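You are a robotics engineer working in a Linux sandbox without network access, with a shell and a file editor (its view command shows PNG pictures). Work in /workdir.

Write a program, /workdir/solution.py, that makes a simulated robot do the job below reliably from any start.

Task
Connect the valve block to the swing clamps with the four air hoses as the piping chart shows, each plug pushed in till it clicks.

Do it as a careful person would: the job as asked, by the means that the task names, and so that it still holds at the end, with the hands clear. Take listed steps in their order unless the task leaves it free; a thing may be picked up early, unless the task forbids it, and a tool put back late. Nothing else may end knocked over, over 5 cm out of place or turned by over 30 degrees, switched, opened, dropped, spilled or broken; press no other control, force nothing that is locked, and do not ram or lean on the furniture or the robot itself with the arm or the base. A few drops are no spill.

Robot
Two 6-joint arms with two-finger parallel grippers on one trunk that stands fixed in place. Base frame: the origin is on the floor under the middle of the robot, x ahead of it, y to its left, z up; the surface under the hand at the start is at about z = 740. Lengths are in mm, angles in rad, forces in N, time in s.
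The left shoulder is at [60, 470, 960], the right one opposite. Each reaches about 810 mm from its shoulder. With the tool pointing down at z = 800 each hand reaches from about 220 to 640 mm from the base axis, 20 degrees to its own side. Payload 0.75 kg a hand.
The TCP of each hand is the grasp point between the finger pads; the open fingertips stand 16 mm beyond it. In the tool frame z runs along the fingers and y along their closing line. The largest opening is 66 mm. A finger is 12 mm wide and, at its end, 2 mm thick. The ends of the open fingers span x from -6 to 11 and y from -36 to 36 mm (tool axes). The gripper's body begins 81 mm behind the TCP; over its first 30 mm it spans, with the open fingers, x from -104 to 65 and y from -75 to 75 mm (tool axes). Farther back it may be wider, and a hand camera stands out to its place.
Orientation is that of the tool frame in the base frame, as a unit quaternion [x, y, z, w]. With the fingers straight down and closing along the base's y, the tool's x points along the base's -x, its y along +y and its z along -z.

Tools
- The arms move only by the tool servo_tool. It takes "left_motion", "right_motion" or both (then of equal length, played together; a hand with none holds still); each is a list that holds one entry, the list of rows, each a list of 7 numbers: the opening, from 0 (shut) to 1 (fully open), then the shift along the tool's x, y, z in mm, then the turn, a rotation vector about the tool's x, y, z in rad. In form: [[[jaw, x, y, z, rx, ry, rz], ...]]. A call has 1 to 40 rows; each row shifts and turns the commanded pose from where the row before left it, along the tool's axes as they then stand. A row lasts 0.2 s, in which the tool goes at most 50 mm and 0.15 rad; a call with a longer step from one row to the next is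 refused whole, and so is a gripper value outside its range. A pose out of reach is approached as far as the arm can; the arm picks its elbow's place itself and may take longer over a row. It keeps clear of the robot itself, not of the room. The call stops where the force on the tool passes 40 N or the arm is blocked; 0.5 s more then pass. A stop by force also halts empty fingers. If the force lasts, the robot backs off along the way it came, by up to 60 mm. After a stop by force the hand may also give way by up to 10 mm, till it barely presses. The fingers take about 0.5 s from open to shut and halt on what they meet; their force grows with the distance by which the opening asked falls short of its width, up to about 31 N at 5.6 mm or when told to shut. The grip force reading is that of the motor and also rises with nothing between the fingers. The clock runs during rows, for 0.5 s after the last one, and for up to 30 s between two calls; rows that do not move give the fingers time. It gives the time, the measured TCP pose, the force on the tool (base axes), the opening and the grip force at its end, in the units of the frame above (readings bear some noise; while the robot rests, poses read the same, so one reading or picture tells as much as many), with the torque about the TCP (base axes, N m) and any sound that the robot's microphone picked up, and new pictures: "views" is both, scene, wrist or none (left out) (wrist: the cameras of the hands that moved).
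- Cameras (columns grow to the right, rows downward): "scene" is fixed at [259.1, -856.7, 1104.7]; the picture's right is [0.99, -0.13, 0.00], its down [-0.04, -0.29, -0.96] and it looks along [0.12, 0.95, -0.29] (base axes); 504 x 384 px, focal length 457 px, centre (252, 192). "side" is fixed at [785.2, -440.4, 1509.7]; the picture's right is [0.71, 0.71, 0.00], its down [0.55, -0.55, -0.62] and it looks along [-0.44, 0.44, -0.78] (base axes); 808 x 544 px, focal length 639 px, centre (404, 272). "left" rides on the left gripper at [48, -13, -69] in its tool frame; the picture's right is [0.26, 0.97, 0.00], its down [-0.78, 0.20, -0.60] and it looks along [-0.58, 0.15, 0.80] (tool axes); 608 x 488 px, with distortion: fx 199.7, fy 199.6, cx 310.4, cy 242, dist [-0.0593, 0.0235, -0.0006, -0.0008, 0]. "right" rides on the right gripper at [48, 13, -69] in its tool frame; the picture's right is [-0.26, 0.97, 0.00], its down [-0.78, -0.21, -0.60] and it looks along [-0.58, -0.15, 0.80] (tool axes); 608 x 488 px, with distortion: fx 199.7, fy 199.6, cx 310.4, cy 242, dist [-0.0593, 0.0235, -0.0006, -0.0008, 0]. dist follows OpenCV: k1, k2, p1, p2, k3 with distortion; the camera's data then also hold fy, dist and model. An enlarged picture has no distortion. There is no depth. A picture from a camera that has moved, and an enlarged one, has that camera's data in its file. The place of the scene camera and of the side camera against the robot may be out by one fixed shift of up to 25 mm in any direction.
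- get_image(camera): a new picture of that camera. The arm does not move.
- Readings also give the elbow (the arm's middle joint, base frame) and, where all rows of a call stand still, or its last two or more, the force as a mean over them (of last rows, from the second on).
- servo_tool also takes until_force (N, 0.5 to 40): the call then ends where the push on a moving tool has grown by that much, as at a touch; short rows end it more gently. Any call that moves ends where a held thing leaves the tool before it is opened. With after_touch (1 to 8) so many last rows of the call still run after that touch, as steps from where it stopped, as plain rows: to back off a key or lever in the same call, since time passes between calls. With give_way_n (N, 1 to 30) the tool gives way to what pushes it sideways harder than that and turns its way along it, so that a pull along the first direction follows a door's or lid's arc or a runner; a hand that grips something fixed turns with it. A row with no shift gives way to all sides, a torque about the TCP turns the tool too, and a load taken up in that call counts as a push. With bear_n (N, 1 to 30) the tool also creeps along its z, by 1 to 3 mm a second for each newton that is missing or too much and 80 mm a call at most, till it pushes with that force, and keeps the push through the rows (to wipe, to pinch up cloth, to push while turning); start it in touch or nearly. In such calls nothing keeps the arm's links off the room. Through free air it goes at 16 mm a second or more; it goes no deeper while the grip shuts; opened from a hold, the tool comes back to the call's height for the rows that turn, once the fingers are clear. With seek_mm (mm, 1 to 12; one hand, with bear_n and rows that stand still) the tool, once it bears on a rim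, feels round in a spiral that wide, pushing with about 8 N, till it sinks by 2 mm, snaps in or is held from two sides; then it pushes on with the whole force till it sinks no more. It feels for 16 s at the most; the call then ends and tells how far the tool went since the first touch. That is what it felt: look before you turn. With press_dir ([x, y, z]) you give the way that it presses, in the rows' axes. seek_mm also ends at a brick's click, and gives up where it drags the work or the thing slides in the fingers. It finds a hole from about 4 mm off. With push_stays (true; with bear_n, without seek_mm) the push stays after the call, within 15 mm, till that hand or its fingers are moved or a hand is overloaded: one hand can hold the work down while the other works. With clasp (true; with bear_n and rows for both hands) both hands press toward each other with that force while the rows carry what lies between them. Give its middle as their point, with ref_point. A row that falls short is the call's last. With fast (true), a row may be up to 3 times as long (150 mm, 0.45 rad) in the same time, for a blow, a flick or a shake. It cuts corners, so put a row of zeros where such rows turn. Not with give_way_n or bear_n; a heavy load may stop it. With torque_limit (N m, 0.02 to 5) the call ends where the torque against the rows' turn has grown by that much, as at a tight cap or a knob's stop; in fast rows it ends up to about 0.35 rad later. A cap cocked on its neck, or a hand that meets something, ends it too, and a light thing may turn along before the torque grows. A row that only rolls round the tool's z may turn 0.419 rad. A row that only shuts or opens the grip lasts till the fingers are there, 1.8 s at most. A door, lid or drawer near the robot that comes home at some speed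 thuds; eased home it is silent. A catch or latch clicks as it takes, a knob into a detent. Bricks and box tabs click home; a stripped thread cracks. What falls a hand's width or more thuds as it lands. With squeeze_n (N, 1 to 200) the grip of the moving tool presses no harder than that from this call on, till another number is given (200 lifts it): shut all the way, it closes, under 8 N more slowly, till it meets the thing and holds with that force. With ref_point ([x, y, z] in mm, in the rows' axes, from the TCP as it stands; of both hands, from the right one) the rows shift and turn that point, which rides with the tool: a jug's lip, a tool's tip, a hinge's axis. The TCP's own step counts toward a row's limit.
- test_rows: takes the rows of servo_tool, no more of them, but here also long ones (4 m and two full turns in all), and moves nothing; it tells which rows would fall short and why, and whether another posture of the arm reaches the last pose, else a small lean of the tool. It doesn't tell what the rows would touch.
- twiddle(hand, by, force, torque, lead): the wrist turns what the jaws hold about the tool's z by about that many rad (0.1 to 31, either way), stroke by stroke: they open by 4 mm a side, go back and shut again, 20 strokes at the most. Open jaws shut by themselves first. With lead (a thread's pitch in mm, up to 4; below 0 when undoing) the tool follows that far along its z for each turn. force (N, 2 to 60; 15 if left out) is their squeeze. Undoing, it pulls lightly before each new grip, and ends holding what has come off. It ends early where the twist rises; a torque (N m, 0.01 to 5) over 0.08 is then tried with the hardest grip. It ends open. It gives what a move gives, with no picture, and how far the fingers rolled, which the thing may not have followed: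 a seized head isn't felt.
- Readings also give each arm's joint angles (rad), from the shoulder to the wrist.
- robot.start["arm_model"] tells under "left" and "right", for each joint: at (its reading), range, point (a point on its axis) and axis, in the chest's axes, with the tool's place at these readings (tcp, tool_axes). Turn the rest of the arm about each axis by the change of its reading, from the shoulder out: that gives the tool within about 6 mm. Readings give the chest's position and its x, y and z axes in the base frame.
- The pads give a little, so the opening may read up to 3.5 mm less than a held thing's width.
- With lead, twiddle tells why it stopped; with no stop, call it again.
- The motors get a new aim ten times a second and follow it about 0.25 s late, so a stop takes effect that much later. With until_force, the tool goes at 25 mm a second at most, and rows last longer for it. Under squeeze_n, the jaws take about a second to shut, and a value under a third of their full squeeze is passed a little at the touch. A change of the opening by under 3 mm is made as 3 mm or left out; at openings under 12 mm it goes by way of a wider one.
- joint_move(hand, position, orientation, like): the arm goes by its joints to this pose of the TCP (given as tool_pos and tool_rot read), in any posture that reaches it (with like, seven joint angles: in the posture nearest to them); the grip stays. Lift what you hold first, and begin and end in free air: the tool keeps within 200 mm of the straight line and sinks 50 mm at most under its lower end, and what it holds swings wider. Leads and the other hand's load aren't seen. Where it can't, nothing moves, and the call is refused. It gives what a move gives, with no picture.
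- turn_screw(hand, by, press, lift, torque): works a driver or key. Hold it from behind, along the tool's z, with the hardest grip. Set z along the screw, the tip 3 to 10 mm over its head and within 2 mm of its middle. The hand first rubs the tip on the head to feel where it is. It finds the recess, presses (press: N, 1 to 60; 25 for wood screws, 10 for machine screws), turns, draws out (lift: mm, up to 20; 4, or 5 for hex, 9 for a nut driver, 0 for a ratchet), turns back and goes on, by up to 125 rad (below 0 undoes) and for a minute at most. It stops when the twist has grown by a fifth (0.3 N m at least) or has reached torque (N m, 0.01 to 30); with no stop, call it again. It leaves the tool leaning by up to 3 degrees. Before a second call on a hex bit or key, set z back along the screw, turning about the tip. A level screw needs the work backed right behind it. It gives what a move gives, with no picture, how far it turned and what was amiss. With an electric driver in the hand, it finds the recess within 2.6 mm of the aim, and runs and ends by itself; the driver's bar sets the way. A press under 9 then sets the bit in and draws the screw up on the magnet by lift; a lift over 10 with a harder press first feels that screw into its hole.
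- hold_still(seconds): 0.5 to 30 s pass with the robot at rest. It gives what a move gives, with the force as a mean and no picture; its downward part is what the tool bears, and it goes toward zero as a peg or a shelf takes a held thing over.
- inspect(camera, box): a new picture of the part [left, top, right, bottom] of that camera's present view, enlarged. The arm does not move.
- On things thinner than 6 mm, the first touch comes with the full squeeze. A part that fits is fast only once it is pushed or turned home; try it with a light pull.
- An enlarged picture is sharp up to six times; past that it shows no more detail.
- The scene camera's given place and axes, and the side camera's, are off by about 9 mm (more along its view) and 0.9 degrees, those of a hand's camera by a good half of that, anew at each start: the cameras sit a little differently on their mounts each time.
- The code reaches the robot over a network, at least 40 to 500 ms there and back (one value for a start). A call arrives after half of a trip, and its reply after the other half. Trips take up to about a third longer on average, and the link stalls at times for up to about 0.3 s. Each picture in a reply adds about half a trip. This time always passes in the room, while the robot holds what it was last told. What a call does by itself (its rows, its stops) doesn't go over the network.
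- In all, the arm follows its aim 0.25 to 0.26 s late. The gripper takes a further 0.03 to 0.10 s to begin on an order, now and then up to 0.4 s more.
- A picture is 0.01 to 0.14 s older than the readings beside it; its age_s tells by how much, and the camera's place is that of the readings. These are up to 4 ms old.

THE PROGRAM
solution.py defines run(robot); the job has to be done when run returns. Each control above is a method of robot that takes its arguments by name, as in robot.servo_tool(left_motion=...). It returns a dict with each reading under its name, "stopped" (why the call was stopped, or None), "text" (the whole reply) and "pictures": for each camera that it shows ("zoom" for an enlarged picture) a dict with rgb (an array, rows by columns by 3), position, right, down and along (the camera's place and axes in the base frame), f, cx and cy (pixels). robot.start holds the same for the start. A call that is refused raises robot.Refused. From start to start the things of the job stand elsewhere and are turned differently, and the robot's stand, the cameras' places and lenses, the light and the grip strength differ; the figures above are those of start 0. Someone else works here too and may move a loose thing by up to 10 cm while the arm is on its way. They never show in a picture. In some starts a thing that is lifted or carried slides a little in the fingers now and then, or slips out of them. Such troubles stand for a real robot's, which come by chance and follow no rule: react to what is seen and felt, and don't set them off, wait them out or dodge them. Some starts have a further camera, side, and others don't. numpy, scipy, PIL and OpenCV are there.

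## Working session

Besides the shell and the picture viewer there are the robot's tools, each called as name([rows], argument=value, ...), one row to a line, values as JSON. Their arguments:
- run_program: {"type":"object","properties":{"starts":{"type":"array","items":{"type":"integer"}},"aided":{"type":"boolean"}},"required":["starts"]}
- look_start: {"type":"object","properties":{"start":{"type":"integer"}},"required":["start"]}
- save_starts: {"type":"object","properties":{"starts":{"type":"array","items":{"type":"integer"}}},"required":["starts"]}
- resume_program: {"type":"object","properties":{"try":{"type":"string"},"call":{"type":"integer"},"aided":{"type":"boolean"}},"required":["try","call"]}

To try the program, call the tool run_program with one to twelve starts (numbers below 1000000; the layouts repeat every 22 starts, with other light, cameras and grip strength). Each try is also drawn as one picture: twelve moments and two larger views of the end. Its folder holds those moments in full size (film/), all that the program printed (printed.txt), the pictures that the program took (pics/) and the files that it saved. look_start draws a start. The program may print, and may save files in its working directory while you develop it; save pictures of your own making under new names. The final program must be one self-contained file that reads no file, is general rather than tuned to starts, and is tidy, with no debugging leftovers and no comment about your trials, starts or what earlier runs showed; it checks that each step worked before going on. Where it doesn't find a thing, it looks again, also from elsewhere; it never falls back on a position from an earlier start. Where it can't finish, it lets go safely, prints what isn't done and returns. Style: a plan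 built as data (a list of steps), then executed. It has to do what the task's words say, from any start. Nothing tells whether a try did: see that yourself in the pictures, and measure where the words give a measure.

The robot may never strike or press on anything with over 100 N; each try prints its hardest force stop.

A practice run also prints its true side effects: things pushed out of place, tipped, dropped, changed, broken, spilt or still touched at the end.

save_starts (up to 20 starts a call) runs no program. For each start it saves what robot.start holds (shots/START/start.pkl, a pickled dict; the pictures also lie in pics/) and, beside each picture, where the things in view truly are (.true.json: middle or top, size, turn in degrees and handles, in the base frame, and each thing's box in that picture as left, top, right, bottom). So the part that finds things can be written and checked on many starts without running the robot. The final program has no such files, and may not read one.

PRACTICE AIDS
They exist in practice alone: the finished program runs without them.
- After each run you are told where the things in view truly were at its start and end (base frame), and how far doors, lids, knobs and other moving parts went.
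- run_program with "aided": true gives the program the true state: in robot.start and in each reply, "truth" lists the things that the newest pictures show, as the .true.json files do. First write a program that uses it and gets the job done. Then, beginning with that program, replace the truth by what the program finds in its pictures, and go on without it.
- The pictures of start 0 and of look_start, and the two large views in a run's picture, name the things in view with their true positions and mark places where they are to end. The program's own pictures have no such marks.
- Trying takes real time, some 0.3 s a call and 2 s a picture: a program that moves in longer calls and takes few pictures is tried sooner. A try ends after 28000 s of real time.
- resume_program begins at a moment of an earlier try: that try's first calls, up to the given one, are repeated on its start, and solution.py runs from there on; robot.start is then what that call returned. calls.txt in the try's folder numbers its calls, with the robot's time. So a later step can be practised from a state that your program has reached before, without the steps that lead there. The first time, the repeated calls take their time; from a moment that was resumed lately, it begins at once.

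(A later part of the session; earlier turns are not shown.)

View /workdir/v/a.png

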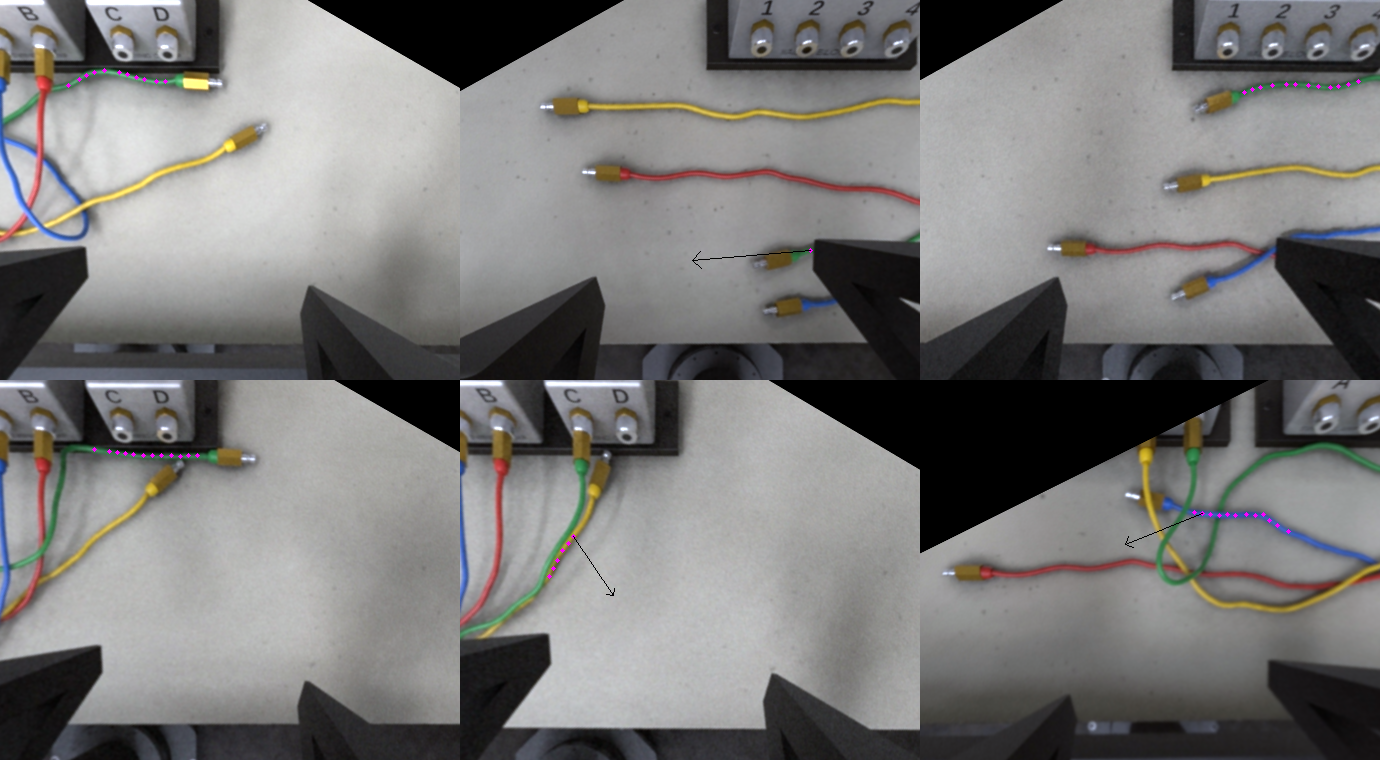

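```bash
cd /workdir/dev/src; wc -l *; cat a_head.py b_vision.py
```

```text
  114 a_head.py
  342 b_vision.py
  169 c_arm.py
  151 d_plan.py
   90 e_insert.py
  332 f_job.py
 1198 total
"""Connect a valve block to two swing clamps with four air hoses, as the piping chart shows.

Lengths are in mm and forces in N. A stance is a hand pose as [x, y, z, heading, pitch, roll]:
the point between the fingertips, then three angles in degrees. At heading 0 the camera side of
the hand faces ahead, pitch leans the hand back from the vertical, and roll leans it sideways.
"""
import itertools
from collections import namedtuple
from functools import partial

import cv2
import numpy as np
from scipy.optimize import least_squares
from scipy.spatial.transform import Rotation

X, Y, Z = np.eye(3)

# The parts
TABLE = 740.0
PORT_HEIGHT = 45.0
PORTS = dict(zip("1234ABCD", (0.0, -40.0, -80.0, -120.0, -232.0, -272.0, -342.0, -382.0)))
VALVE_PORTS, CLAMP_PORTS = "1234", "ABCD"
BORE_RADIUS, COLLAR_RADIUS = 4.2, 8.5
COLOURS = ("red", "yellow", "green", "blue")
HEX_RADIUS, HEX_LENGTH, NIPPLE_LENGTH = 8.08, 24.0, 15.0
LYING = TABLE + 7.0
HOSE_SPAN = 400.0  # how far from its port the other end of a hose may be taken
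CHART_BAR, CHART_RING = 5.65, 0.44  # length of a coloured bar and radius of a ring, in row spacings
# What stands round the ports, as boxes measured from port 1: plates, bodies, their tops, chart, table
OBSTACLES = np.array([[(10, -432, -60), (150, 50, -33)], [(18, -408, -60), (150, 30, 30)],
                      [(26, -408, -60), (150, 30, 67)], [(95, -560, -60), (400, 180, 230)],
                      [(-900, -900, -200), (900, 900, -56)]])

# The hands
FULL_OPENING = 66.0
FINGERTIP = np.array([2.2, 0.0, 16.0])
JOINT_LOW = np.array([-3.0, -3.0, 0.45, -2.92, 0.2, -2.92])
JOINT_HIGH = np.array([3.0, -0.19, 2.3, 2.92, 2.1, 2.92])
JOINT_STIFFNESS = np.array([70.0, 190.0, 170.0, 80.0, 80.0, 10.0]) * 1000
JOINT_PLAY = np.array([5.5, 11.5, 6.5, 1.5, 1.5, 2.5]) / 1000
SWING_TORQUE = 9000.0  # N mm; a little more and the robot takes the arm to be blocked
JOINT_DOUBT = np.radians([1.0, 1.0, 1.0, 2.5, 2.0, 2.5])


class Setback(Exception):
    """An action did not work out; the step it belongs to may be tried again."""


# ---------------------------------------------------------------- geometry

def norm(v):
    return np.linalg.norm(v, axis=-1)


def unit(v):
    return np.asarray(v, float) / norm(v)[..., None]


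def ramp(x, zero, one):
    return np.clip((x - zero) / (one - zero), 0, 1)


def lattice(*axes):
    return np.stack(np.meshgrid(*axes, indexing="ij"), -1)


def box_around(centre, half):
    return centre + lattice(*[(-1, 1)] * 3).reshape(-1, 3) * half


def turn(rotvec):
    return Rotation.from_rotvec(rotvec).as_matrix()


def about(axis, angle):
    return turn(np.multiply.outer(angle, axis))


def rotvec_of(rot):
    return Rotation.from_matrix(rot).as_rotvec()


def wrapped(degrees):
    return (degrees + 180) % 360 - 180


def heading_of(direction):
    return np.degrees(np.arctan2(direction[1], direction[0]))


def attitude(stance):
    """The tool's axes in a stance, or in each of several."""
    angles = np.asarray(stance, float)[..., [3, 5, 4]] * [1, 1, -1]
    return Rotation.from_euler("ZXY", angles, degrees=True).as_matrix() * [1, -1, -1]


def stance_of(pos, rot, near_heading):
    heading, roll, pitch = Rotation.from_matrix(rot * [1, -1, -1]).as_euler("ZXY", degrees=True)
    return np.r_[pos, near_heading + wrapped(heading - near_heading), -pitch, roll]


def shifted(stance, shift):
    return stance + np.r_[shift, 0, 0, 0]


def trace(stances, step=40.0):
    """Closely spaced stances along straight lines through the given ones, the first left out."""
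    parts = []
    for a, b in zip(stances, stances[1:]):
        count = int(max(norm(b[:3] - a[:3]) / step, norm(b[3:] - a[3:]) / 7.0)) + 1
        parts.append(np.linspace(a, b, count + 1)[1:])
    return np.vstack(parts)


# ---------------------------------------------------------------- pictures

class View:
    """An enlarged picture with its camera's pose; the bare table has brightness 1 in it."""

    def __init__(self, picture, pos, rot, white):
        self.pos, self.rot, self.focal = pos, rot, picture["f"]
        self.centre = np.array([picture["cx"], picture["cy"]]) - 0.5
        self.image = cv2.GaussianBlur(picture["rgb"].astype(np.float32), (0, 0), 0.8) / np.float32(white)
        self.hidden = np.zeros(self.image.shape[:2], np.uint8)

    def project(self, points):
        local = (points - self.pos) @ self.rot
        return local[..., :2] / np.maximum(local[..., 2:], 1e-3) * self.focal + self.centre

    def rays(self, pixels):
        flat = (pixels - self.centre) / self.focal
        return unit(np.concatenate([flat, np.ones_like(flat[..., :1])], -1) @ self.rot.T)

    def hide(self, points):
        """Mark what lies behind the convex body with these corners."""
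        corners = np.clip(self.project(points), -2e4, 2e4).astype(np.int32)
        cv2.fillConvexPoly(self.hidden, cv2.convexHull(corners), 1)

    def shows(self, pixels):
        return sample(1 - self.hidden, pixels) > 0


def sample(image, pixels):
    """The image's values at an array of pixel positions, zero outside it."""
    maps = np.clip(pixels, -1e4, 1e4).astype(np.float32).reshape(len(pixels), -1, 2)
    values = cv2.remap(image, maps[..., 0], maps[..., 1], cv2.INTER_LINEAR)
    return values.reshape(pixels.shape[:-1] + image.shape[2:])


def paints(image):
    """Soft masks: anything from brass to yellow, then each of COLOURS."""
    hue, saturation, value = cv2.split(cv2.cvtColor(image + np.float32(0.03), cv2.COLOR_RGB2HSV))
    painted = ramp(saturation, 0.25, 0.42) * ramp(value, 0.15, 0.25)

    def band(a, b, c, d):
        return ramp(hue, a, b) * ramp(hue, d, c)

    masks = [band(18, 26, 62, 72), ramp(np.abs(hue - 180), 158, 166), band(39, 45, 62, 72),
             band(85, 100, 165, 180), band(195, 205, 240, 255)]
    return (np.dstack(masks) * painted[..., None]).astype(np.float32)


# An outline is an array with a row for each sample of an edge: its point, its tangent, the
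# outward direction, the change of colour outward (zeros: any change) and a weight.
BRIGHTER, OFF_BRASS, NONE = (3, 3, 3), (-6, -4, 10), (0, 0, 0)


def straight_edge(a, b, count, outward=NONE, change=NONE, weight=1.0):
    points = a + np.outer((np.arange(count) + 0.5) / count, b - a)
    return np.c_[points, np.tile([*unit(b - a), *outward, *change, weight], (count, 1))]


def round_edge(x, radius, change=NONE):
    outward = about(X, np.linspace(0, 2 * np.pi, 60, endpoint=False)) @ Y
    return np.c_[x * X + radius * outward, np.cross(X, outward), outward, np.tile([*change, 1], (60, 1))]


def finger_corners(opening, side, length):
    """The corners of a finger's end and of its section so far behind, from the fingertip point."""
    end = np.array([[5, opening / 2 + 1.3, 0], [5, opening / 2, 0], [-5, opening / 2, 0]])
    behind = end[[0, 2]] + length * np.array([[0.24, 0.35, -1], [-0.15, 0, -1]])
    return np.vstack([behind[0], end, behind[1]]) * [1, side, 1]


def finger_outline(opening):
    edges = []
    for side in (-1, 1):
        a, b, c, d, e = finger_corners(opening, side, 14)
        edges += [straight_edge(a, b, 16, X, BRIGHTER), straight_edge(b, c, 2, X, BRIGHTER),
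                  straight_edge(c, d, 14, -side * Y, BRIGHTER), straight_edge(d, e, 12, -side * Y, BRIGHTER, 0.5)]
    return np.vstack(edges)


def plug_outline(eye):
    """The hexagon's edges that face the eye. The origin is its shoulder; x runs to the nipple."""
    corners = HEX_RADIUS * about(X, np.arange(6) * np.pi / 3) @ Y
    facing = unit(corners + np.roll(corners, -1, 0)) @ eye > 7.0
    back, edges = -HEX_LENGTH * X, []
    for k, (a, b) in enumerate(zip(corners, np.roll(corners, -1, 0))):
        if facing[k] and facing[k - 1]:
            edges.append(straight_edge(a + back, a, 20, weight=0.5))
        elif facing[k] or facing[k - 1]:
            edges.append(straight_edge(a + back, a, 20, a, OFF_BRASS))
        if facing[k]:
            edges += [straight_edge(a, b, 6), straight_edge(a + back, b + back, 6)]
    return np.vstack(edges)


def port_outline(eye):
    """A port's bore, its face and the bevel behind that. The origin is the mouth; x runs inward."""
    bevel = round_edge(1.2, 9.15)
    return np.vstack([round_edge(-0.2, BORE_RADIUS, BRIGHTER), round_edge(0, COLLAR_RADIUS),
                      bevel[bevel[:, 6:9] @ unit(eye * [0, 1, 1]) > 0.3]])


Fit = namedtuple("Fit", "pos rot support share")


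def fit_outline(view, outline, pos, rot, doubt, reaches, start=None):
    """Shift and turn a part until its outline lies on the picture's edges.

    outline(eye) gives the part's edges, pos and rot its expected pose, doubt the spread of that
    pose in the part's own axes, and reaches how many pixels each round searches across an edge.
    """
    doubt, state = np.asarray(doubt, float), np.zeros(6)
    if start is not None:
        state = np.r_[(start[0] - pos) @ rot, rotvec_of(rot.T @ start[1])] / doubt

    def pose(s):
        return pos + rot @ (s * doubt)[:3], rot @ turn((s * doubt)[3:])

    def drawn(points, s):
        origin, axes = pose(s)
        return view.project(points @ axes.T + origin)

    for reach in reaches:
        origin, axes = pose(state)
        edges = outline((view.pos - origin) @ axes)
        points, change = edges[:, :3], edges[:, 9:12]
        pixels = drawn(points, state)
        along = unit(drawn(points + 0.1 * edges[:, 3:6], state) - pixels)
        across = along[:, ::-1] * [-1, 1]
        across[((drawn(points + 0.1 * edges[:, 6:9], state) - pixels) * across).sum(1) < 0] *= -1
        offsets = np.arange(-reach - 1, reach + 2)
        patch = lattice(np.arange(-reach - 2, reach + 3), np.arange(-2, 3))
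        profile = sample(view.image, pixels[:, None, None] + patch[..., :1] * across[:, None, None]
                         + patch[..., 1:] * along[:, None, None]).mean(2)
        slope = profile[:, 2:] - profile[:, :-2]
        slope = np.where(change.any(1)[:, None], np.einsum("ijk,ik->ij", slope, change), 10 * norm(slope))
        peak = 1 + np.argmax((slope * np.exp(-0.35 * (offsets / reach) ** 2))[:, 1:-1], 1)
        before, top, after = (slope[np.arange(len(peak)), peak + k] for k in (-1, 0, 1))
        fine = np.clip(0.5 * (before - after) / np.minimum(before - 2 * top + after, -1e-9), -0.5, 0.5)
        found = pixels + (offsets[peak] + fine)[:, None] * across
        weight = edges[:, 12] * view.shows(pixels)
        trust = weight * np.clip(top, 0, 1) * (top >= np.maximum(before, after))

        def misses(s):
            return ((drawn(points, s) - found) * across).sum(1)

        for tightening in (2.0, 2.8, 3.6, 4.4):
            miss, scale = misses(state), max(1.0, reach / tightening)
            slopes = np.stack([(misses(state + 0.01 * e) - miss) / 0.01 for e in np.eye(6)], 1)
            weighted = slopes.T * trust / (scale + miss ** 2 / scale) ** 2
            state = state - np.linalg.solve(weighted @ slopes + np.eye(6), weighted @ miss + state)
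    support = trust[np.abs(misses(state)) < 1.5].sum()
    return Fit(*pose(state), support, support / max(weight.sum(), 1.0))


def find_fingers(view, opening):
    """Where the open fingers lie in a view that is given in the hand's own axes."""
    edges = finger_outline(opening)
    across = np.arange(-18, 18.1, 1.2)
    shifts = lattice(across, across, np.arange(-24, 24.1, 1.5)).reshape(-1, 3) @ view.rot.T
    points, outward = shifts[:, None] + edges[::3, :3], edges[::3, 6:9]
    light = np.minimum(view.image.mean(2), 0.7)
    contrast = sample(light, view.project(points + outward)) - sample(light, view.project(points - outward))
    return fit_outline(view, lambda eye: edges, np.zeros(3), np.eye(3), [8, 8, 8, 0.01, 0.005, 0.01],
                       [6, 4, 4, 3], start=(shifts[np.argmax(contrast.mean(1))], np.eye(3)))


def find_bores(view, low, high, height, step=1.0):
    """Dark bores in bright collars that face the robot, as rows of x, y, z and contrast."""
    points = lattice(np.arange(low[0], high[0], step), np.arange(low[1], high[1], step), [height])[:, :, 0]
    light = np.log(view.image.mean(2) + 0.05)
    pixels = view.project(points)
    sideways, upward = view.project(points + Y) - pixels, view.project(points + Z) - pixels

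    def ring(radius, count):
        return np.array([sample(light, pixels + radius * (np.cos(a) * sideways + np.sin(a) * upward))
                         for a in np.arange(count) * 2 * np.pi / count])

    bore, collar = ring(2.2, 6), ring(6.6, 10)
    contrast = (collar.min(0) - bore.max(0)) * view.shows(pixels)
    centring = ((collar.mean(0) - ring(3.2, 8).mean(0)) * (contrast > 0.25)).astype(np.float32)
    peaks = (centring > 0) & (centring == cv2.dilate(centring, np.ones((int(25 / step) | 1,) * 2)))
    return np.c_[points[peaks], contrast[peaks]]


def find_plug(view, pos, rot):
    """The pose of a held plug that is expected about here; it may have rolled or slid."""
    fits = []
    for slid in (0, -6, 6):
        for roll in (0, 20, 40):
            axes = rot @ about(X, np.radians(roll))
            fits.append(fit_outline(view, plug_outline, pos + slid * rot[:, 0], axes, [5, 3, 3, 0.3, 0.15, 0.1],
                                    [30, 20, 12, 8, 6, 4, 3, 3]))
        best = max(fits, key=lambda fit: fit.support)
        if best.share > 0.75:
            break
    drawn(view, plug_outline, best) #DBG
    return best


def find_port(view, expected, axes):
    """The mouth of the port that is expected about here; None if it isn't seen."""
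    bores = find_bores(view, expected[:2] - 17, expected[:2] + 17, expected[2], 0.5)
    bore, spread = bores[bores[:, 3].argmax(), :3] if len(bores) else expected, [4, 4, 0.1, 1e-4, 0.03, 0.03]
    bore = fit_outline(view, lambda eye: round_edge(0, 4.5, BRIGHTER), bore, axes, spread, [12, 8, 5, 3]).pos
    fits = [fit_outline(view, port_outline, bore + depth * unit(view.pos - bore), axes, [3, 3, 3, *spread[3:]], [5, 4, 3, 3])
            for depth in (-6, -3, 0, 3, 6)]
    best = max(fits, key=lambda fit: fit.support)
    drawn(view, port_outline, best) #DBG
    return best if best.support > 35 and best.share > 0.5 else None


def name_bores(bores):
    """Tell by their spacing which of the bores is which port."""
    offsets, best, named = np.array(list(PORTS.values())), 0.0, {}
    bores = bores[np.argsort(-bores[:, 1])]
    for a, b in itertools.combinations(bores[:, :2], 2):
        for i, j in itertools.combinations(offsets, 2):
            along = (b - a) / (j - i)
            if 0.8 < along[1] < 1.25 and abs(along[0]) < 0.45:
                gaps = norm((a + np.outer(offsets - i, along))[:, None] - bores[:, :2])
                score = ramp(gaps.min(1), 12, 2).sum() - abs(along[1] - 1)
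                if score > best:
                    best = score
                    named = {name: bores[gap.argmin(), :3] for name, gap in zip(PORTS, gaps) if gap.min() < 10}
    return named if len(named) >= 4 else {}


Find = namedtuple("Find", "pos heading colour score")  # of a plug, pos is its hexagon's middle


class TopView:
    """The paints of a view, laid out on a level plane at a pixel to the mm."""

    def __init__(self, view, middle, half):
        self.points = middle + lattice(np.arange(-half[0], half[0]), np.arange(-half[1], half[1]), [0])[:, :, 0]
        pixels = view.project(self.points)
        masks = paints(sample(view.image, pixels))
        self.masks = cv2.blur(np.dstack([masks, masks.max(2)]), (2, 2), anchor=(0, 0))
        self.shown = view.shows(pixels)

    def scan(self, seeds, parts, rate, headings, least, apart):
        """Lay a pattern of parts on each seed at each heading and keep the finds that rate best.

        rate takes each part's mean masks and gives a score for each of COLOURS.
        """
        seeds = np.argwhere(seeds & self.shown)
        if not len(seeds):
            return []
        scores = []
        for axes in about(Z, np.radians(headings))[:, :2, :2]:
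            places = (seeds[:, None] - 0.5 + part.reshape(-1, 2) @ axes.T for part in parts)
            scores.append(rate(*(sample(self.masks, place[..., ::-1]).mean(1) for place in places)))
        scores, finds = np.stack(scores, 1), []
        for i in np.argsort(-scores.max((1, 2))):
            pos, (heading, colour) = self.points[tuple(seeds[i])], divmod(scores[i].argmax(), len(COLOURS))
            if scores[i].max() > least and all(norm(pos - find.pos) > apart for find in finds):
                finds.append(Find(pos, wrapped(headings[heading]), COLOURS[colour], scores[i].max()))
        return finds

    def plugs(self, step=2):
        """Brass bodies with a bare nipple ahead and a coloured boot behind, the clearest first."""
        def rate(body, flanks, nipple, boot):
            shape = body[:, 0] ** 2 * (1 - 0.8 * flanks[:, 0]) * (1 - nipple[:, 0]) * (1 - 0.6 * nipple[:, 5])
            return shape[:, None] * boot[:, 1:5]

        seeds = np.zeros_like(self.shown)
        seeds[::step, ::step] = cv2.blur(self.masks[..., 0], (11, 11))[::step, ::step] > 0.55
        parts = [lattice([-10, -6, -2, 2, 6, 10], [-5.5, -2, 2, 5.5]), lattice([-8, -4, 0, 4, 8], [-10.5, 10.5]),
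                 lattice([14.5, 17, 20, 23, 26], [-5, -2, 2, 5]), lattice([-14.5, -17, -19.5], [-2.5, 0, 2.5])]
        return self.scan(seeds, parts, rate, np.arange(0, 360, 4), 0.25, 15)

    def hose(self, colour):
        """Places where a hose runs straight with room for a finger on each side, the freest first."""
        def rate(core, flanks):
            return core[:, 1:5] * ramp(flanks[:, 5:], 0.35, 0) * [colour == other for other in COLOURS]

        parts = [lattice(np.arange(-9, 10, 3), [-1.5, 1.5]), lattice(np.arange(-9, 10, 3), [-12, -9, -6, 6, 9, 12])]
        return self.scan(self.masks[..., 1 + COLOURS.index(colour)] > 0.8, parts, rate, np.arange(0, 180, 6), 0.4, 8)

    def clutter(self, pos):
        """The share of the table round a point that hoses and plugs cover."""
        near = (norm(self.points[..., :2] - pos[:2]) < 32) & self.shown
        return (self.masks[near, 5].sum() + 20) / (near.sum() + 200)


def glyph(ink):
    """A character's ink, cut to its box, scaled to a square and made ready for comparing."""
    x, y, width, height = cv2.boundingRect(ink)
    square = cv2.resize(ink[y:y + height, x:x + width].astype(np.float32), (24, 24), interpolation=cv2.INTER_AREA)
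    square = cv2.GaussianBlur(square, (0, 0), 1.5).ravel()
    return unit(square - square.mean() + 1e-6)


def read_labels(crops, names):
    """Share the names out among pictures of ringed characters; None unless the reading is clear."""
    samples = []
    for crop in crops:
        dark = crop < (np.percentile(crop, 3) + np.percentile(crop, 80)) / 2
        dark &= norm(lattice(*[np.linspace(-1, 1, len(crop))] * 2)) < 0.66
        count, labels, stats, _ = cv2.connectedComponentsWithStats(dark.astype(np.uint8))
        if count < 2:
            return None
        samples.append(glyph((labels == 1 + stats[1:, cv2.CC_STAT_AREA].argmax()).astype(np.uint8)))
    printed = [[glyph(cv2.putText(np.zeros((120, 120), np.uint8), name, (15, 100), font, 3, 1, 10)) for name in names]
               for font in (cv2.FONT_HERSHEY_SIMPLEX, cv2.FONT_HERSHEY_COMPLEX)]
    likeness = np.einsum("ik,fjk->fij", samples, printed).max(0)
    ranked = sorted(itertools.permutations(range(4)), key=lambda order: -likeness[range(4), order].sum())
    best, second = (likeness[range(4), order] for order in ranked[:2])
    return [names[i] for i in ranked[0]] if best.min() > 0.4 and best.sum() - second.sum() > 0.2 else None


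def read_chart(view, beyond):
    """The chart's rows as (valve port, colour, clamp port), or None. It stands past x = beyond."""
    rays = view.rays(lattice(*map(np.arange, view.hidden.shape))[..., ::-1])
    behind = view.pos[2] + rays[..., 2] / np.maximum(rays[..., 0], 1e-6) * (beyond - view.pos[0]) > TABLE
    bars = []
    for colour, mask in zip(COLOURS, np.moveaxis(paints(view.image)[..., 1:], -1, 0)):
        count, labels, stats, _ = cv2.connectedComponentsWithStats(((mask > 0.5) & behind).astype(np.uint8))
        lines = []
        for label in 1 + np.flatnonzero(stats[1:, cv2.CC_STAT_AREA] > 150):
            pixels = np.argwhere(labels == label)[:, ::-1]
            _, spread, (along, _) = np.linalg.svd(pixels - pixels.mean(0), full_matrices=False)
            if spread[0] > 8 * spread[1] and abs(along[0]) > 0.7:
                run = (pixels - pixels.mean(0)) @ along * np.sign(along[0])
                lines.append((spread[0], pixels[run < run.min() + 3].mean(0), pixels[run > run.max() - 3].mean(0)))
        if not lines:
            return None
        bars.append((colour, *max(lines, key=lambda line: line[0])[1:]))
    bars.sort(key=lambda bar: bar[1][1] + bar[2][1])
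    ends = lattice(np.arange(4.0), [0, CHART_BAR])[..., ::-1]
    warp, _ = cv2.findHomography(ends.reshape(-1, 2), np.array([bar[1:] for bar in bars]).reshape(-1, 2))
    if warp is None:
        return None
    patch = lattice(*[np.linspace(-0.5, 0.5, 80)] * 2)[..., ::-1]
    sides = []
    for side, names in enumerate((VALVE_PORTS, CLAMP_PORTS)):
        centres = ends[:, side] + [CHART_RING * (2 * side - 1), 0]
        sides.append(read_labels([sample(view.image, cv2.perspectiveTransform(patch + centre, warp)).mean(2)
                                  for centre in centres], names))
    return list(zip(sides[0], [bar[0] for bar in bars], sides[1])) if all(sides) else None
```

```bash
cd /workdir/dev/src; cat c_arm.py d_plan.py
```

```text
# ---------------------------------------------------------------- the arms

class Arm:
    """One arm with its hand and camera. Its poses are corrected for the joints' zero errors."""

    def __init__(self, robot, side):
        self.robot, self.side, self.sign = robot, side, 1 if side == "left" else -1
        model = robot.start["arm_model"][side]
        shoulder, elbow, wrist = np.array(model["point"])[[1, 3, 5]]
        self.shoulder = shoulder + robot.start["chest position"]
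        self.upper, self.fore = norm(elbow - shoulder), norm(wrist - elbow)
        self.hand = norm(model["tcp"] - wrist) * Z + FINGERTIP
        self.zero_error, self.lead, self.load = np.zeros(6), np.zeros(6), np.zeros(6)
        self.heading, self.jaw, self.heard = 180.0 * self.sign, FULL_OPENING, ""
        self.take(robot.start)
        self.command = self.read_pose
        self.lens = robot.start["pictures"][side]
        pos, rot = self.read_pose
        self.mount = ((self.lens["position"] - pos) @ rot,
                      turn(rotvec_of(rot.T @ np.c_[self.lens["right"], self.lens["down"], self.lens["along"]])))
        self.white = np.ones(3)

    def joints(self, pos, rot):
        """Swing, dip, elbow bend and the three wrist angles that give a fingertip pose."""
        reach = pos - rot @ self.hand - self.shoulder
        span, swing = norm(reach), np.arctan2(reach[..., 1], reach[..., 0])
        bend = np.arccos(np.clip((span ** 2 - self.upper ** 2 - self.fore ** 2) / (2 * self.upper * self.fore), -1, 1))
        dip = -np.arcsin(reach[..., 2] / span) - np.arctan2(np.sin(bend), self.upper / self.fore + np.cos(bend))
        wrist = np.swapaxes(about(Z, swing) @ about(Y, dip + bend + np.pi / 2), -1, -2) @ rot
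        return np.stack([swing, dip, bend, np.arctan2(wrist[..., 1, 2], wrist[..., 0, 2]),
                         np.arccos(np.clip(wrist[..., 2, 2], -1, 1)), np.arctan2(wrist[..., 2, 1], -wrist[..., 2, 0])], -1)

    def pose(self, joints):
        swing, dip, bend, twist, tilt, spin = np.moveaxis(joints, -1, 0)
        upper = about(Z, swing) @ about(Y, dip + np.pi / 2)
        fore = upper @ about(Y, bend)
        rot = fore @ about(Z, twist) @ about(Y, tilt) @ about(Z, spin)
        return self.shoulder + self.upper * upper[..., 2] + self.fore * fore[..., 2] + rot @ self.hand, rot

    def readings_for(self, path):
        return self.joints(path[:, :3], attitude(path)) - self.zero_error

    def joint_room(self, path):
        """How far, in rad, the joints stay from their limits along a path; below 0 it can't be done."""
        joints = self.readings_for(path)
        if np.abs(np.diff(joints, axis=0)).max(initial=0) > 0.9:
            return -1.0
        return np.minimum(joints - JOINT_LOW, JOINT_HIGH - joints).min()

    def take(self, reply):
        rot = Rotation.from_quat(reply[self.side + "_tool_rot"]).as_matrix()
        self.read_pose = (reply[self.side + "_tool_pos"] + rot @ FINGERTIP, rot)
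        self.reading = self.joints(*self.read_pose)
        self.opening = reply[self.side + "_grip_width"]
        self.locate()

    def locate(self):
        self.pos, self.rot = self.pose(self.reading + self.zero_error)
        self.stance = stance_of(self.pos, self.rot, self.heading)

    def rows_through(self, poses, step, swing=0.145):
        """servo_tool rows that take the commanded pose through these fingertip poses."""
        rows, (pos, rot) = [], self.command
        tcp = pos - rot @ FINGERTIP
        for pos, goal in poses:
            shift, rotation = pos - goal @ FINGERTIP - tcp, rotvec_of(rot.T @ goal)
            count = int(max(norm(shift) / step, norm(rotation) / swing)) + 1
            for _ in range(count):
                rows.append([self.jaw / FULL_OPENING, *(shift @ rot / count).tolist(), *(rotation / count).tolist()])
                rot = rot @ turn(rotation / count)
            tcp = tcp + shift
        return rows

    def can_follow(self, stances):
        """Whether the arm can go through these stances, by its joints and by the robot's own test."""
        stances = [self.stance, *stances]
        if self.joint_room(trace(stances)) < min(0.0, self.joint_room(self.stance[None])) - 0.03:
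            return False
        path = trace(stances)
        path = path[np.unique(np.linspace(0, len(path) - 1, 30).round().astype(int))]
        rows = self.rows_through(map(self.pose, self.readings_for(path)), 1000.0, 3.0)
        try:
            return "every row is in reach" in self.robot.test_rows(**{self.side + "_motion": [rows]})
        except self.robot.Refused:
            return False

    def play(self, rows):
        """Run the rows and rest for a moment. Tells whether they ran to their end."""
        rows, self.heard = rows + [[self.jaw / FULL_OPENING] + [0.0] * 6], ""
        for first in range(0, len(rows), 40):
            reply = self.robot.servo_tool(**{self.side + "_motion": [rows[first:first + 40]]})
            self.take(reply)
            self.heard += str(reply.get("heard") or "")
            if reply["stopped"]:
                self.command, self.lead, self.load = self.read_pose, np.zeros(6), np.zeros(6)
                return False
        return True

    def move(self, *stances, step=40.0, force=NONE, learn=1.0):
        """Go through the stances, allowing for the joints' sag and play, and end pushing with force.

        learn is the share of the remaining error that is put down to sag; 0 where the hand touches.
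        """
        path = trace([self.stance, *stances], max(step, 10.0))
        goals = self.readings_for(path)
        slack = np.clip((self.joints(*self.command) - self.reading - self.lead - self.load) / JOINT_PLAY, -1, 1)
        pos, _ = self.pose(goals[-1] + np.vstack([np.zeros(6), 1e-4 * np.eye(6)]))
        self.load = (pos[1:] - pos[0]) / 1e-4 @ np.asarray(force) / JOINT_STIFFNESS
        commands, moved = [], np.zeros(6)
        for goal, travel in zip(goals, np.diff(goals, axis=0, prepend=[self.reading])):
            share = ramp(np.abs(travel), 0, 1e-3)
            slack, moved = slack + share * (np.sign(travel) - slack), np.maximum(moved, share)
            commands.append(self.pose(goal + self.lead + self.load + slack * JOINT_PLAY))
        rows = self.rows_through(commands, step + 9 * (step > 9))
        self.command, self.heading = commands[-1], path[-1, 3]
        if not self.play(rows):
            return False
        error = goals[-1] - self.reading
        if norm(self.pos - path[-1, :3]) > 45:
            self.command, self.lead = self.read_pose, np.zeros(6)
            return False
        self.lead += learn * moved * np.clip(error, -0.03, 0.03)
        return True

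    def bearable(self, force):
        """This force, turned along the arm as far as needed to spare the weak swing joint; its x stays."""
        lever = self.pos - self.shoulder
        torque = np.cross(lever, force)[2]
        return force - (torque - np.clip(torque, -SWING_TORQUE, SWING_TORQUE)) / lever[0] * Y

    def go(self, *stances, **options):
        if not self.move(*stances, **options):
            raise Setback(f"the {self.side} arm was stopped on its way")

    def grip(self, opening):
        self.jaw = opening
        self.play([[opening / FULL_OPENING] + [0.0] * 6] * 2)

    def look(self, points):
        """An enlarged picture of the part of the hand camera's view in which these points lie."""
        pos, rot = self.pos + self.rot @ self.mount[0], self.rot @ self.mount[1]
        local = (np.reshape(points, (-1, 3)) - pos) @ rot
        flat = local[:, :2] / np.maximum(local[:, 2:], 0.4 * norm(local)[:, None])
        radius = norm(flat)[:, None] ** 2
        flat = flat * (1 + radius * np.polyval(self.lens["dist"][1::-1], np.minimum(radius, 2.5)))
        size = np.array(self.lens["rgb"].shape[1::-1])
        pixels = np.clip(flat * self.lens["f"] + [self.lens["cx"], self.lens["cy"]], 0, size)
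        half = size / 2 * max(1 / 6, *np.ptp(pixels, axis=0) / size)
        middle = np.clip((pixels.min(0) + pixels.max(0)) / 2, half, size - half)
        reply = self.robot.inspect(camera=self.side, box=np.r_[middle - half, middle + half].round().astype(int).tolist())
        view = View(reply["pictures"]["zoom"], pos, rot, self.white)
        for side in (-1, 1):
            corners = finger_corners(self.opening - 0.6, side, 40) + 0.3 * unit([1, 0, 1])
            view.hide(np.vstack([corners, corners[0] - 20 * X]) @ self.rot.T + self.pos)
        return view

    def calibrate_camera(self):
        """Measure the table's colour and the camera's place from a picture of the open fingers."""
        self.white = np.ones(3)
        view = self.look(self.pos + lattice([-25, 50], [-55, 55], [0]).reshape(-1, 3) @ self.rot.T)
        lit = view.image.reshape(-1, 3)
        self.white = np.median(lit[lit.mean(1) > 0.6 * np.percentile(lit.mean(1), 85)], 0)
        view.image /= np.float32(self.white)
        view.hidden[:] = 0
        view.pos, view.rot = self.mount
        fit = find_fingers(view, self.opening)
        if fit.share > 0.7:
            self.mount = ((view.pos - fit.pos) @ fit.rot, fit.rot.T @ view.rot)
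        return fit.share
# ---------------------------------------------------------------- where the hands can go

HAND_POINTS = np.vstack([lattice(*spans).reshape(-1, 3) for spans in (
    ((-5, 5), (-13, 13), (0,)), ((-7, 8), (-18, 18), (-12, -24)), ((-10, 13), (-25, 25), (-40, -60, -80)),
    ((-24, 23), (-77, -40, 40, 77), (-97, -151)), ((25, 50, 75), (-36, 0, 36), (-78, -120)),
    ((-106, -60), (-27, 27), (-124, -170)), ((-45, 45), (-45, 45), (-240,)))])
HOLD = np.array([-3.0, 0.0, -4.5])  # the fingertip point, from the middle of a held plug's hexagon
HOVERS, STAND_OFFS = (70.0, 28.0, 10.0), (45.0, 22.0, 8.0)

Grasp = namedtuple("Grasp", "heading pitch roll")
Transfer = namedtuple("Transfer", "cost arm pos grasp route")


def holding(pos, grasp, above=0.0):
    """The stance that holds the plug or hose at this point, or hovers above it."""
    axes = about(Z, np.radians(grasp.heading)) @ about(X, np.radians(grasp.roll))
    return np.r_[pos + axes @ (HOLD + above * Z), grasp]


def cheapest(options):
    """Of tuples that begin with a cost, the possible ones in order."""
    return sorted((option for option in options if option[0] < np.inf), key=lambda option: option[0])


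class PortRow:
    """The row of ports and what stands round it."""

    def __init__(self, origin, yaw=0.0):
        self.origin, self.heading, self.axes = origin, np.degrees(yaw), about(Z, yaw)
        self.plugged = set()

    def point(self, offset):
        return self.origin + np.asarray(offset, float) @ self.axes.T

    def offset(self, points):
        return (points - self.origin) @ self.axes

    def port(self, name, gap=0.0):
        return self.point([-gap, PORTS[name], 0])

    def clearance(self, path):
        """The least room between the hand and the fixed things along a path."""
        points = self.offset(path[:, None, :3] + np.einsum("nij,kj->nki", attitude(path), HAND_POINTS))
        sleeves = [[(-40 * (name in self.plugged), y - 9, -9), (22, y + 9, 9)] for name, y in PORTS.items()]
        boxes = np.vstack([OBSTACLES, sleeves])[:, :, None, None]
        return np.maximum(boxes[:, 0] - points, points - boxes[:, 1]).max(-1).min()

    def strain(self, arm, stances):
        """A cost for how near a path comes to the joints' limits and to things; inf if it can't be done."""
        path = np.vstack([stances[0], trace(stances, 25.0)])
        room = arm.joint_room(path)
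        clearance = self.clearance(path) if room > 0 else 0.0
        return np.inf if clearance <= 2 else 8 * ramp(room, 0.25, 0) ** 2 + 3 * ramp(clearance, 8, 2)

    def lifted(self, stance):
        """How a hand takes a plug off the table: a little up, out from under the ports, and then higher."""
        depth = self.offset(stance[:3])[0]
        return [shifted(stance, self.axes @ [min(0.0, limit - depth), 0, rise])
                for limit, rise in ((np.inf, 12), (-60, 25), (-100, 75))]

    def grasps(self, arm, find, pitch, rolls=(0, 10, -10, 20, -20)):
        """The ways in which an arm can take something off the table at this pitch, the best first."""
        options = []
        for roll in rolls:
            grasp = Grasp(wrapped(find.heading - 130 * arm.sign) + 130 * arm.sign, pitch, roll)
            stance = holding(find.pos, grasp)
            cost = self.strain(arm, [holding(find.pos, grasp, HOVERS[0]), stance, *self.lifted(stance)])
            options.append((cost + 1.5 * (roll / 10) ** 2, grasp))
        return cheapest(options)

    def approaches(self, arm, port, pitch):
        """The ways in which an arm can push a plug into a port at this pitch, the best first."""
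        options, lever = [], abs(self.port(port)[1] - arm.shoulder[1])
        for roll in range(-40, 41, 10):
            before, home = (holding(self.port(port, gap + HEX_LENGTH / 2), Grasp(self.heading, pitch, roll))
                            for gap in (STAND_OFFS[0] + NIPPLE_LENGTH, -2))
            cost = self.strain(arm, [before, home]) + (roll / 25) ** 2 + 4 * ramp(lever, 420, 620)
            options.append((cost, [shifted(before, 30 * Z - 20 * X), before, home]))
        return cheapest(options)

    def transfers(self, arms, plug, port):
        """The ways in which one arm can take a plug from the table to a port, the best first."""
        options = []
        for arm, pitch in itertools.product(arms, (20, 25, 30, 35, 40)):
            for (pick_cost, grasp), (push_cost, approach) in itertools.product(
                    self.grasps(arm, plug, pitch)[:2], self.approaches(arm, port, pitch)[:2]):
                route = [*self.lifted(holding(plug.pos, grasp)), *approach]
                cost = pick_cost + push_cost + ((pitch - 31) / 7) ** 2 + self.strain(arm, route[2:4]) / 4
                if abs(grasp.heading - self.heading) < 200:
                    options.append(Transfer(cost, arm, plug.pos, grasp, route))
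        return cheapest(options)

    def places(self, arms, plug, port, top, anchor):
        """Better places for a plug to lie, as (cost, shift, turn). anchor is its hose's other port, if plugged."""
        pushes = [(arm, options[0][0]) for arm in arms if (options := self.approaches(arm, port, 30))]
        ideal = self.point([-130, 100 if port in VALVE_PORTS else -440, 0])
        options = []
        for x, y in itertools.product((-190, -150, -110, -70), self.offset(plug.pos)[1] + np.arange(-160, 161, 40)):
            shift = (self.point([x, y, 0]) - plug.pos) * [1, 1, 0]
            if norm(shift) < 35 or not -580 < y < 200 or anchor and norm(plug.pos + shift - self.port(anchor)) > HOSE_SPAN:
                continue
            effort = norm(shift) / 70 + 25 * top.clutter(plug.pos + shift)
            for swing in (0, -35, 35, -70, 70):
                moved = plug._replace(pos=plug.pos + 0.85 * shift, heading=plug.heading + 0.75 * swing)
                costs = [push + cost for arm, push in pushes for cost, grasp in self.grasps(arm, moved, 30, [0])
                         if abs(grasp.heading - self.heading) < 200]
                options.append((min([*costs, 20 + norm(moved.pos - ideal) / 15]) + effort + (swing / 50) ** 2, shift, swing))
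        return cheapest(options)

    def drags(self, arms, holds, plug, places):
        """The ways in which one arm can take a hose at one of the holds and drag its plug to one of the places."""
        starts, options = [], []
        for hold, arm, flip, pitch in itertools.product(holds, arms, (0, 180), (0, 20, 40)):
            for cost, grasp in self.grasps(arm, hold._replace(heading=hold.heading + flip), pitch, (0, 15, -15))[:1]:
                starts.append((cost + norm(hold.pos - plug.pos) / 12 + 8 * (1 - hold.score) + pitch / 20, arm, hold.pos, grasp))
        for arm in arms:
            for cost, _, pos, grasp in [start for start in cheapest(starts) if start[1] is arm][:8]:
                for place_cost, shift, swing in places:
                    end = holding(plug.pos + shift + about(Z, np.radians(swing)) @ (pos - plug.pos),
                                  grasp._replace(heading=grasp.heading + swing), 5)
                    route = [*self.lifted(holding(pos, grasp))[:2], shifted(end, 20 * Z), end]
                    strain = self.strain(arm, [*route, shifted(end, 60 * Z)])
                    if strain < np.inf:
                        options.append(Transfer(cost + place_cost + strain / 2, arm, pos, grasp, route))
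                        break
        return cheapest(options)

    def hindrance(self, port, plugs):
        """How much a hose in this port would be in the way of the loose plugs that are still to come."""
        offsets = {name: self.offset(plug.pos) for name, plug in plugs.items()}
        covered = sum(ramp(abs(y - PORTS[port]), 75, 25) * ramp(x, -230, -100)
                      for name, (x, y, _) in offsets.items() if name != port)
        return covered - ramp(offsets[port][0], -70, -10)


def adjust(arms, sightings, origin):
    """Find the joints' zero errors and the port row that best explain where the bores were seen."""
    def misses(state):
        errors, axis = dict(zip(arms, state[:12].reshape(2, 6))), about(Z, state[15]) @ Y
        parts = [state[:12] / np.tile(JOINT_DOUBT, 2), [state[14] - TABLE - PORT_HEIGHT, state[15] / 0.005]]
        for arm, reading, names, rays in sightings:
            pos, rot = arm.pose(reading + errors[arm])
            ports = state[12:15] + np.outer([PORTS[name] for name in names], axis)
            parts += [np.cross((ports - pos) @ rot - arm.mount[0], rays).ravel() / 0.7, (pos - arm.pose(reading)[0]) / 12]
        return np.concatenate(parts)

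    state = least_squares(misses, np.r_[np.zeros(12), origin, 0], loss="soft_l1", x_scale=[0.01] * 12 + [1, 1, 1, 0.01]).x
    for arm, error in zip(arms, state[:12].reshape(2, 6)):
        arm.zero_error = error
        arm.locate()
    return PortRow(state[12:15], state[15])
```

```bash
cd /workdir/dev/src; cat e_insert.py
```

```text
# ---------------------------------------------------------------- plugging in

HELD_WIDTHS = (11.0, 15.8)
AIM_OFFSET = 1.0 * Z
SEARCH_PATTERN = [(0, 0), (0, 0), (0, 1.8), (0, -1.8), (1.8, 0), (-1.8, 0), (0, 3.2), (0, -3.2)]
PUSHES = [(15, 0, 0), (22, 0, -1), (23, 0, 3), (25, 0, -3), (27, 0, 0)]


class Insertion:
    """Steers a held plug into a port by the hand's camera, and pushes it home."""

    def __init__(self, arm, row, port, nominal):
        self.arm, self.port, self.nominal = arm, port, nominal
        self.bore, self.axes = row.port(port), row.axes
        rot = attitude(np.r_[0, 0, 0, 0, nominal[4], 0]).T
        self.held = Fit(rot @ (HEX_LENGTH / 2 * X - HOLD), rot, 0, 0)

    def nipple(self):
        """The nipple's tip in the hand's axes."""
        return self.held.pos + NIPPLE_LENGTH * self.held.rot[:, 0]

    def tip(self):
        """The nipple's tip from the port's mouth; x is its depth."""
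        return (self.arm.pos + self.arm.rot @ self.nipple() - self.bore) @ self.axes

    def steer(self, tip, force=NONE, **options):
        """Bring the tip to this place, with the plug in line with the port. Tells whether the arm ran freely."""
        rot = attitude(self.nominal)
        rot = turn(np.cross(rot @ self.held.rot[:, 0], self.axes[:, 0])) @ rot
        stance = stance_of(self.bore + self.axes @ tip - rot @ self.nipple(), rot, self.nominal[3])
        free = self.arm.move(stance, force=self.arm.bearable(self.axes @ force), **options)
        note(' steer', np.array(tip), force, self.tip(), self.arm.heard, free, self.arm.robot.last[self.arm.side + '_ft_force']) #DBG
        if self.arm.opening < HELD_WIDTHS[0]:
            raise Setback("the plug has slipped out of the fingers")
        return free

    def measure(self):
        """Find the plug in the fingers and the port in one picture."""
        arm = self.arm
        pos, rot = arm.pos + arm.rot @ self.held.pos, arm.rot @ self.held.rot
        tag('insert') #DBG
        view = arm.look(np.vstack([box_around(pos - 10 * rot[:, 0], 17), box_around(self.bore, 14)]))
        plug = find_plug(view, pos, rot)
        if plug.share < 0.4:
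            raise Setback("the plug sits askew in the fingers")
        self.held = plug._replace(pos=(plug.pos - arm.pos) @ arm.rot, rot=arm.rot.T @ plug.rot)
        held = self.held; note('held', held.pos, 'pitch %.1f yaw %.1f' % (np.degrees(np.arctan2(held.rot[2, 0], held.rot[0, 0])), np.degrees(held.rot[1, 0])), 'share %.2f' % held.share, 'w', arm.opening) #DBG
        port = find_port(view, self.bore - AIM_OFFSET, self.axes)
        note('bore', port and port.pos, port and port.pos + AIM_OFFSET - self.bore, port and 'share %.2f' % port.share) #DBG
        if port:
            self.bore = port.pos + AIM_OFFSET
        note('tip', self.tip()) #DBG

    def enter(self):
        """Home in on the bore and feel the nipple into it."""
        self.measure()
        for gap in STAND_OFFS[1:]:
            self.steer(-gap * X, step=gap / 2)
            self.measure()
        for miss in SEARCH_PATTERN:
            self.steer(-6 * X, step=3, learn=0.5)
            self.measure()
            for depth in (-3.5, -1):
                self.steer([depth, *miss], step=2, learn=0.3)
            for depth, force in ((2.5, 3), (5, 7)):
                self.steer([depth, *miss], force * X, step=2, learn=0)
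            note('in 5', self.tip()) #DBG
            if self.tip()[0] > 3:
                return
            self.steer([-4, *self.tip()[1:]], step=4, learn=0)
        raise Setback(f"the plug does not find its way into port {self.port}")

    def push_home(self):
        """Push ever harder until the plug clicks, and try it with a light pull."""
        clicked = False
        for force in PUSHES:
            free = self.steer(self.tip() + X, force, step=8, learn=0)
            note('push', force) #DBG
            clicked = "snap" in self.arm.heard or "click" in self.arm.heard
            if clicked or not free:
                break
        self.steer(self.tip(), 2 * X, step=8, learn=0)
        depth = self.tip()[0]
        self.steer(self.tip() - 2 * X, (-5 if clicked else -10) * X, step=5, learn=0)
        fast = depth > 12 and depth - self.tip()[0] < 3
        self.steer(self.tip(), step=5, learn=0)
        tag('seated'); self.arm.look(box_around(self.bore - 10 * X, 20)) #DBG
        if not fast:
            self.steer(-20 * X, step=4, learn=0)
            raise Setback(f"the plug does not click home in port {self.port}")
```

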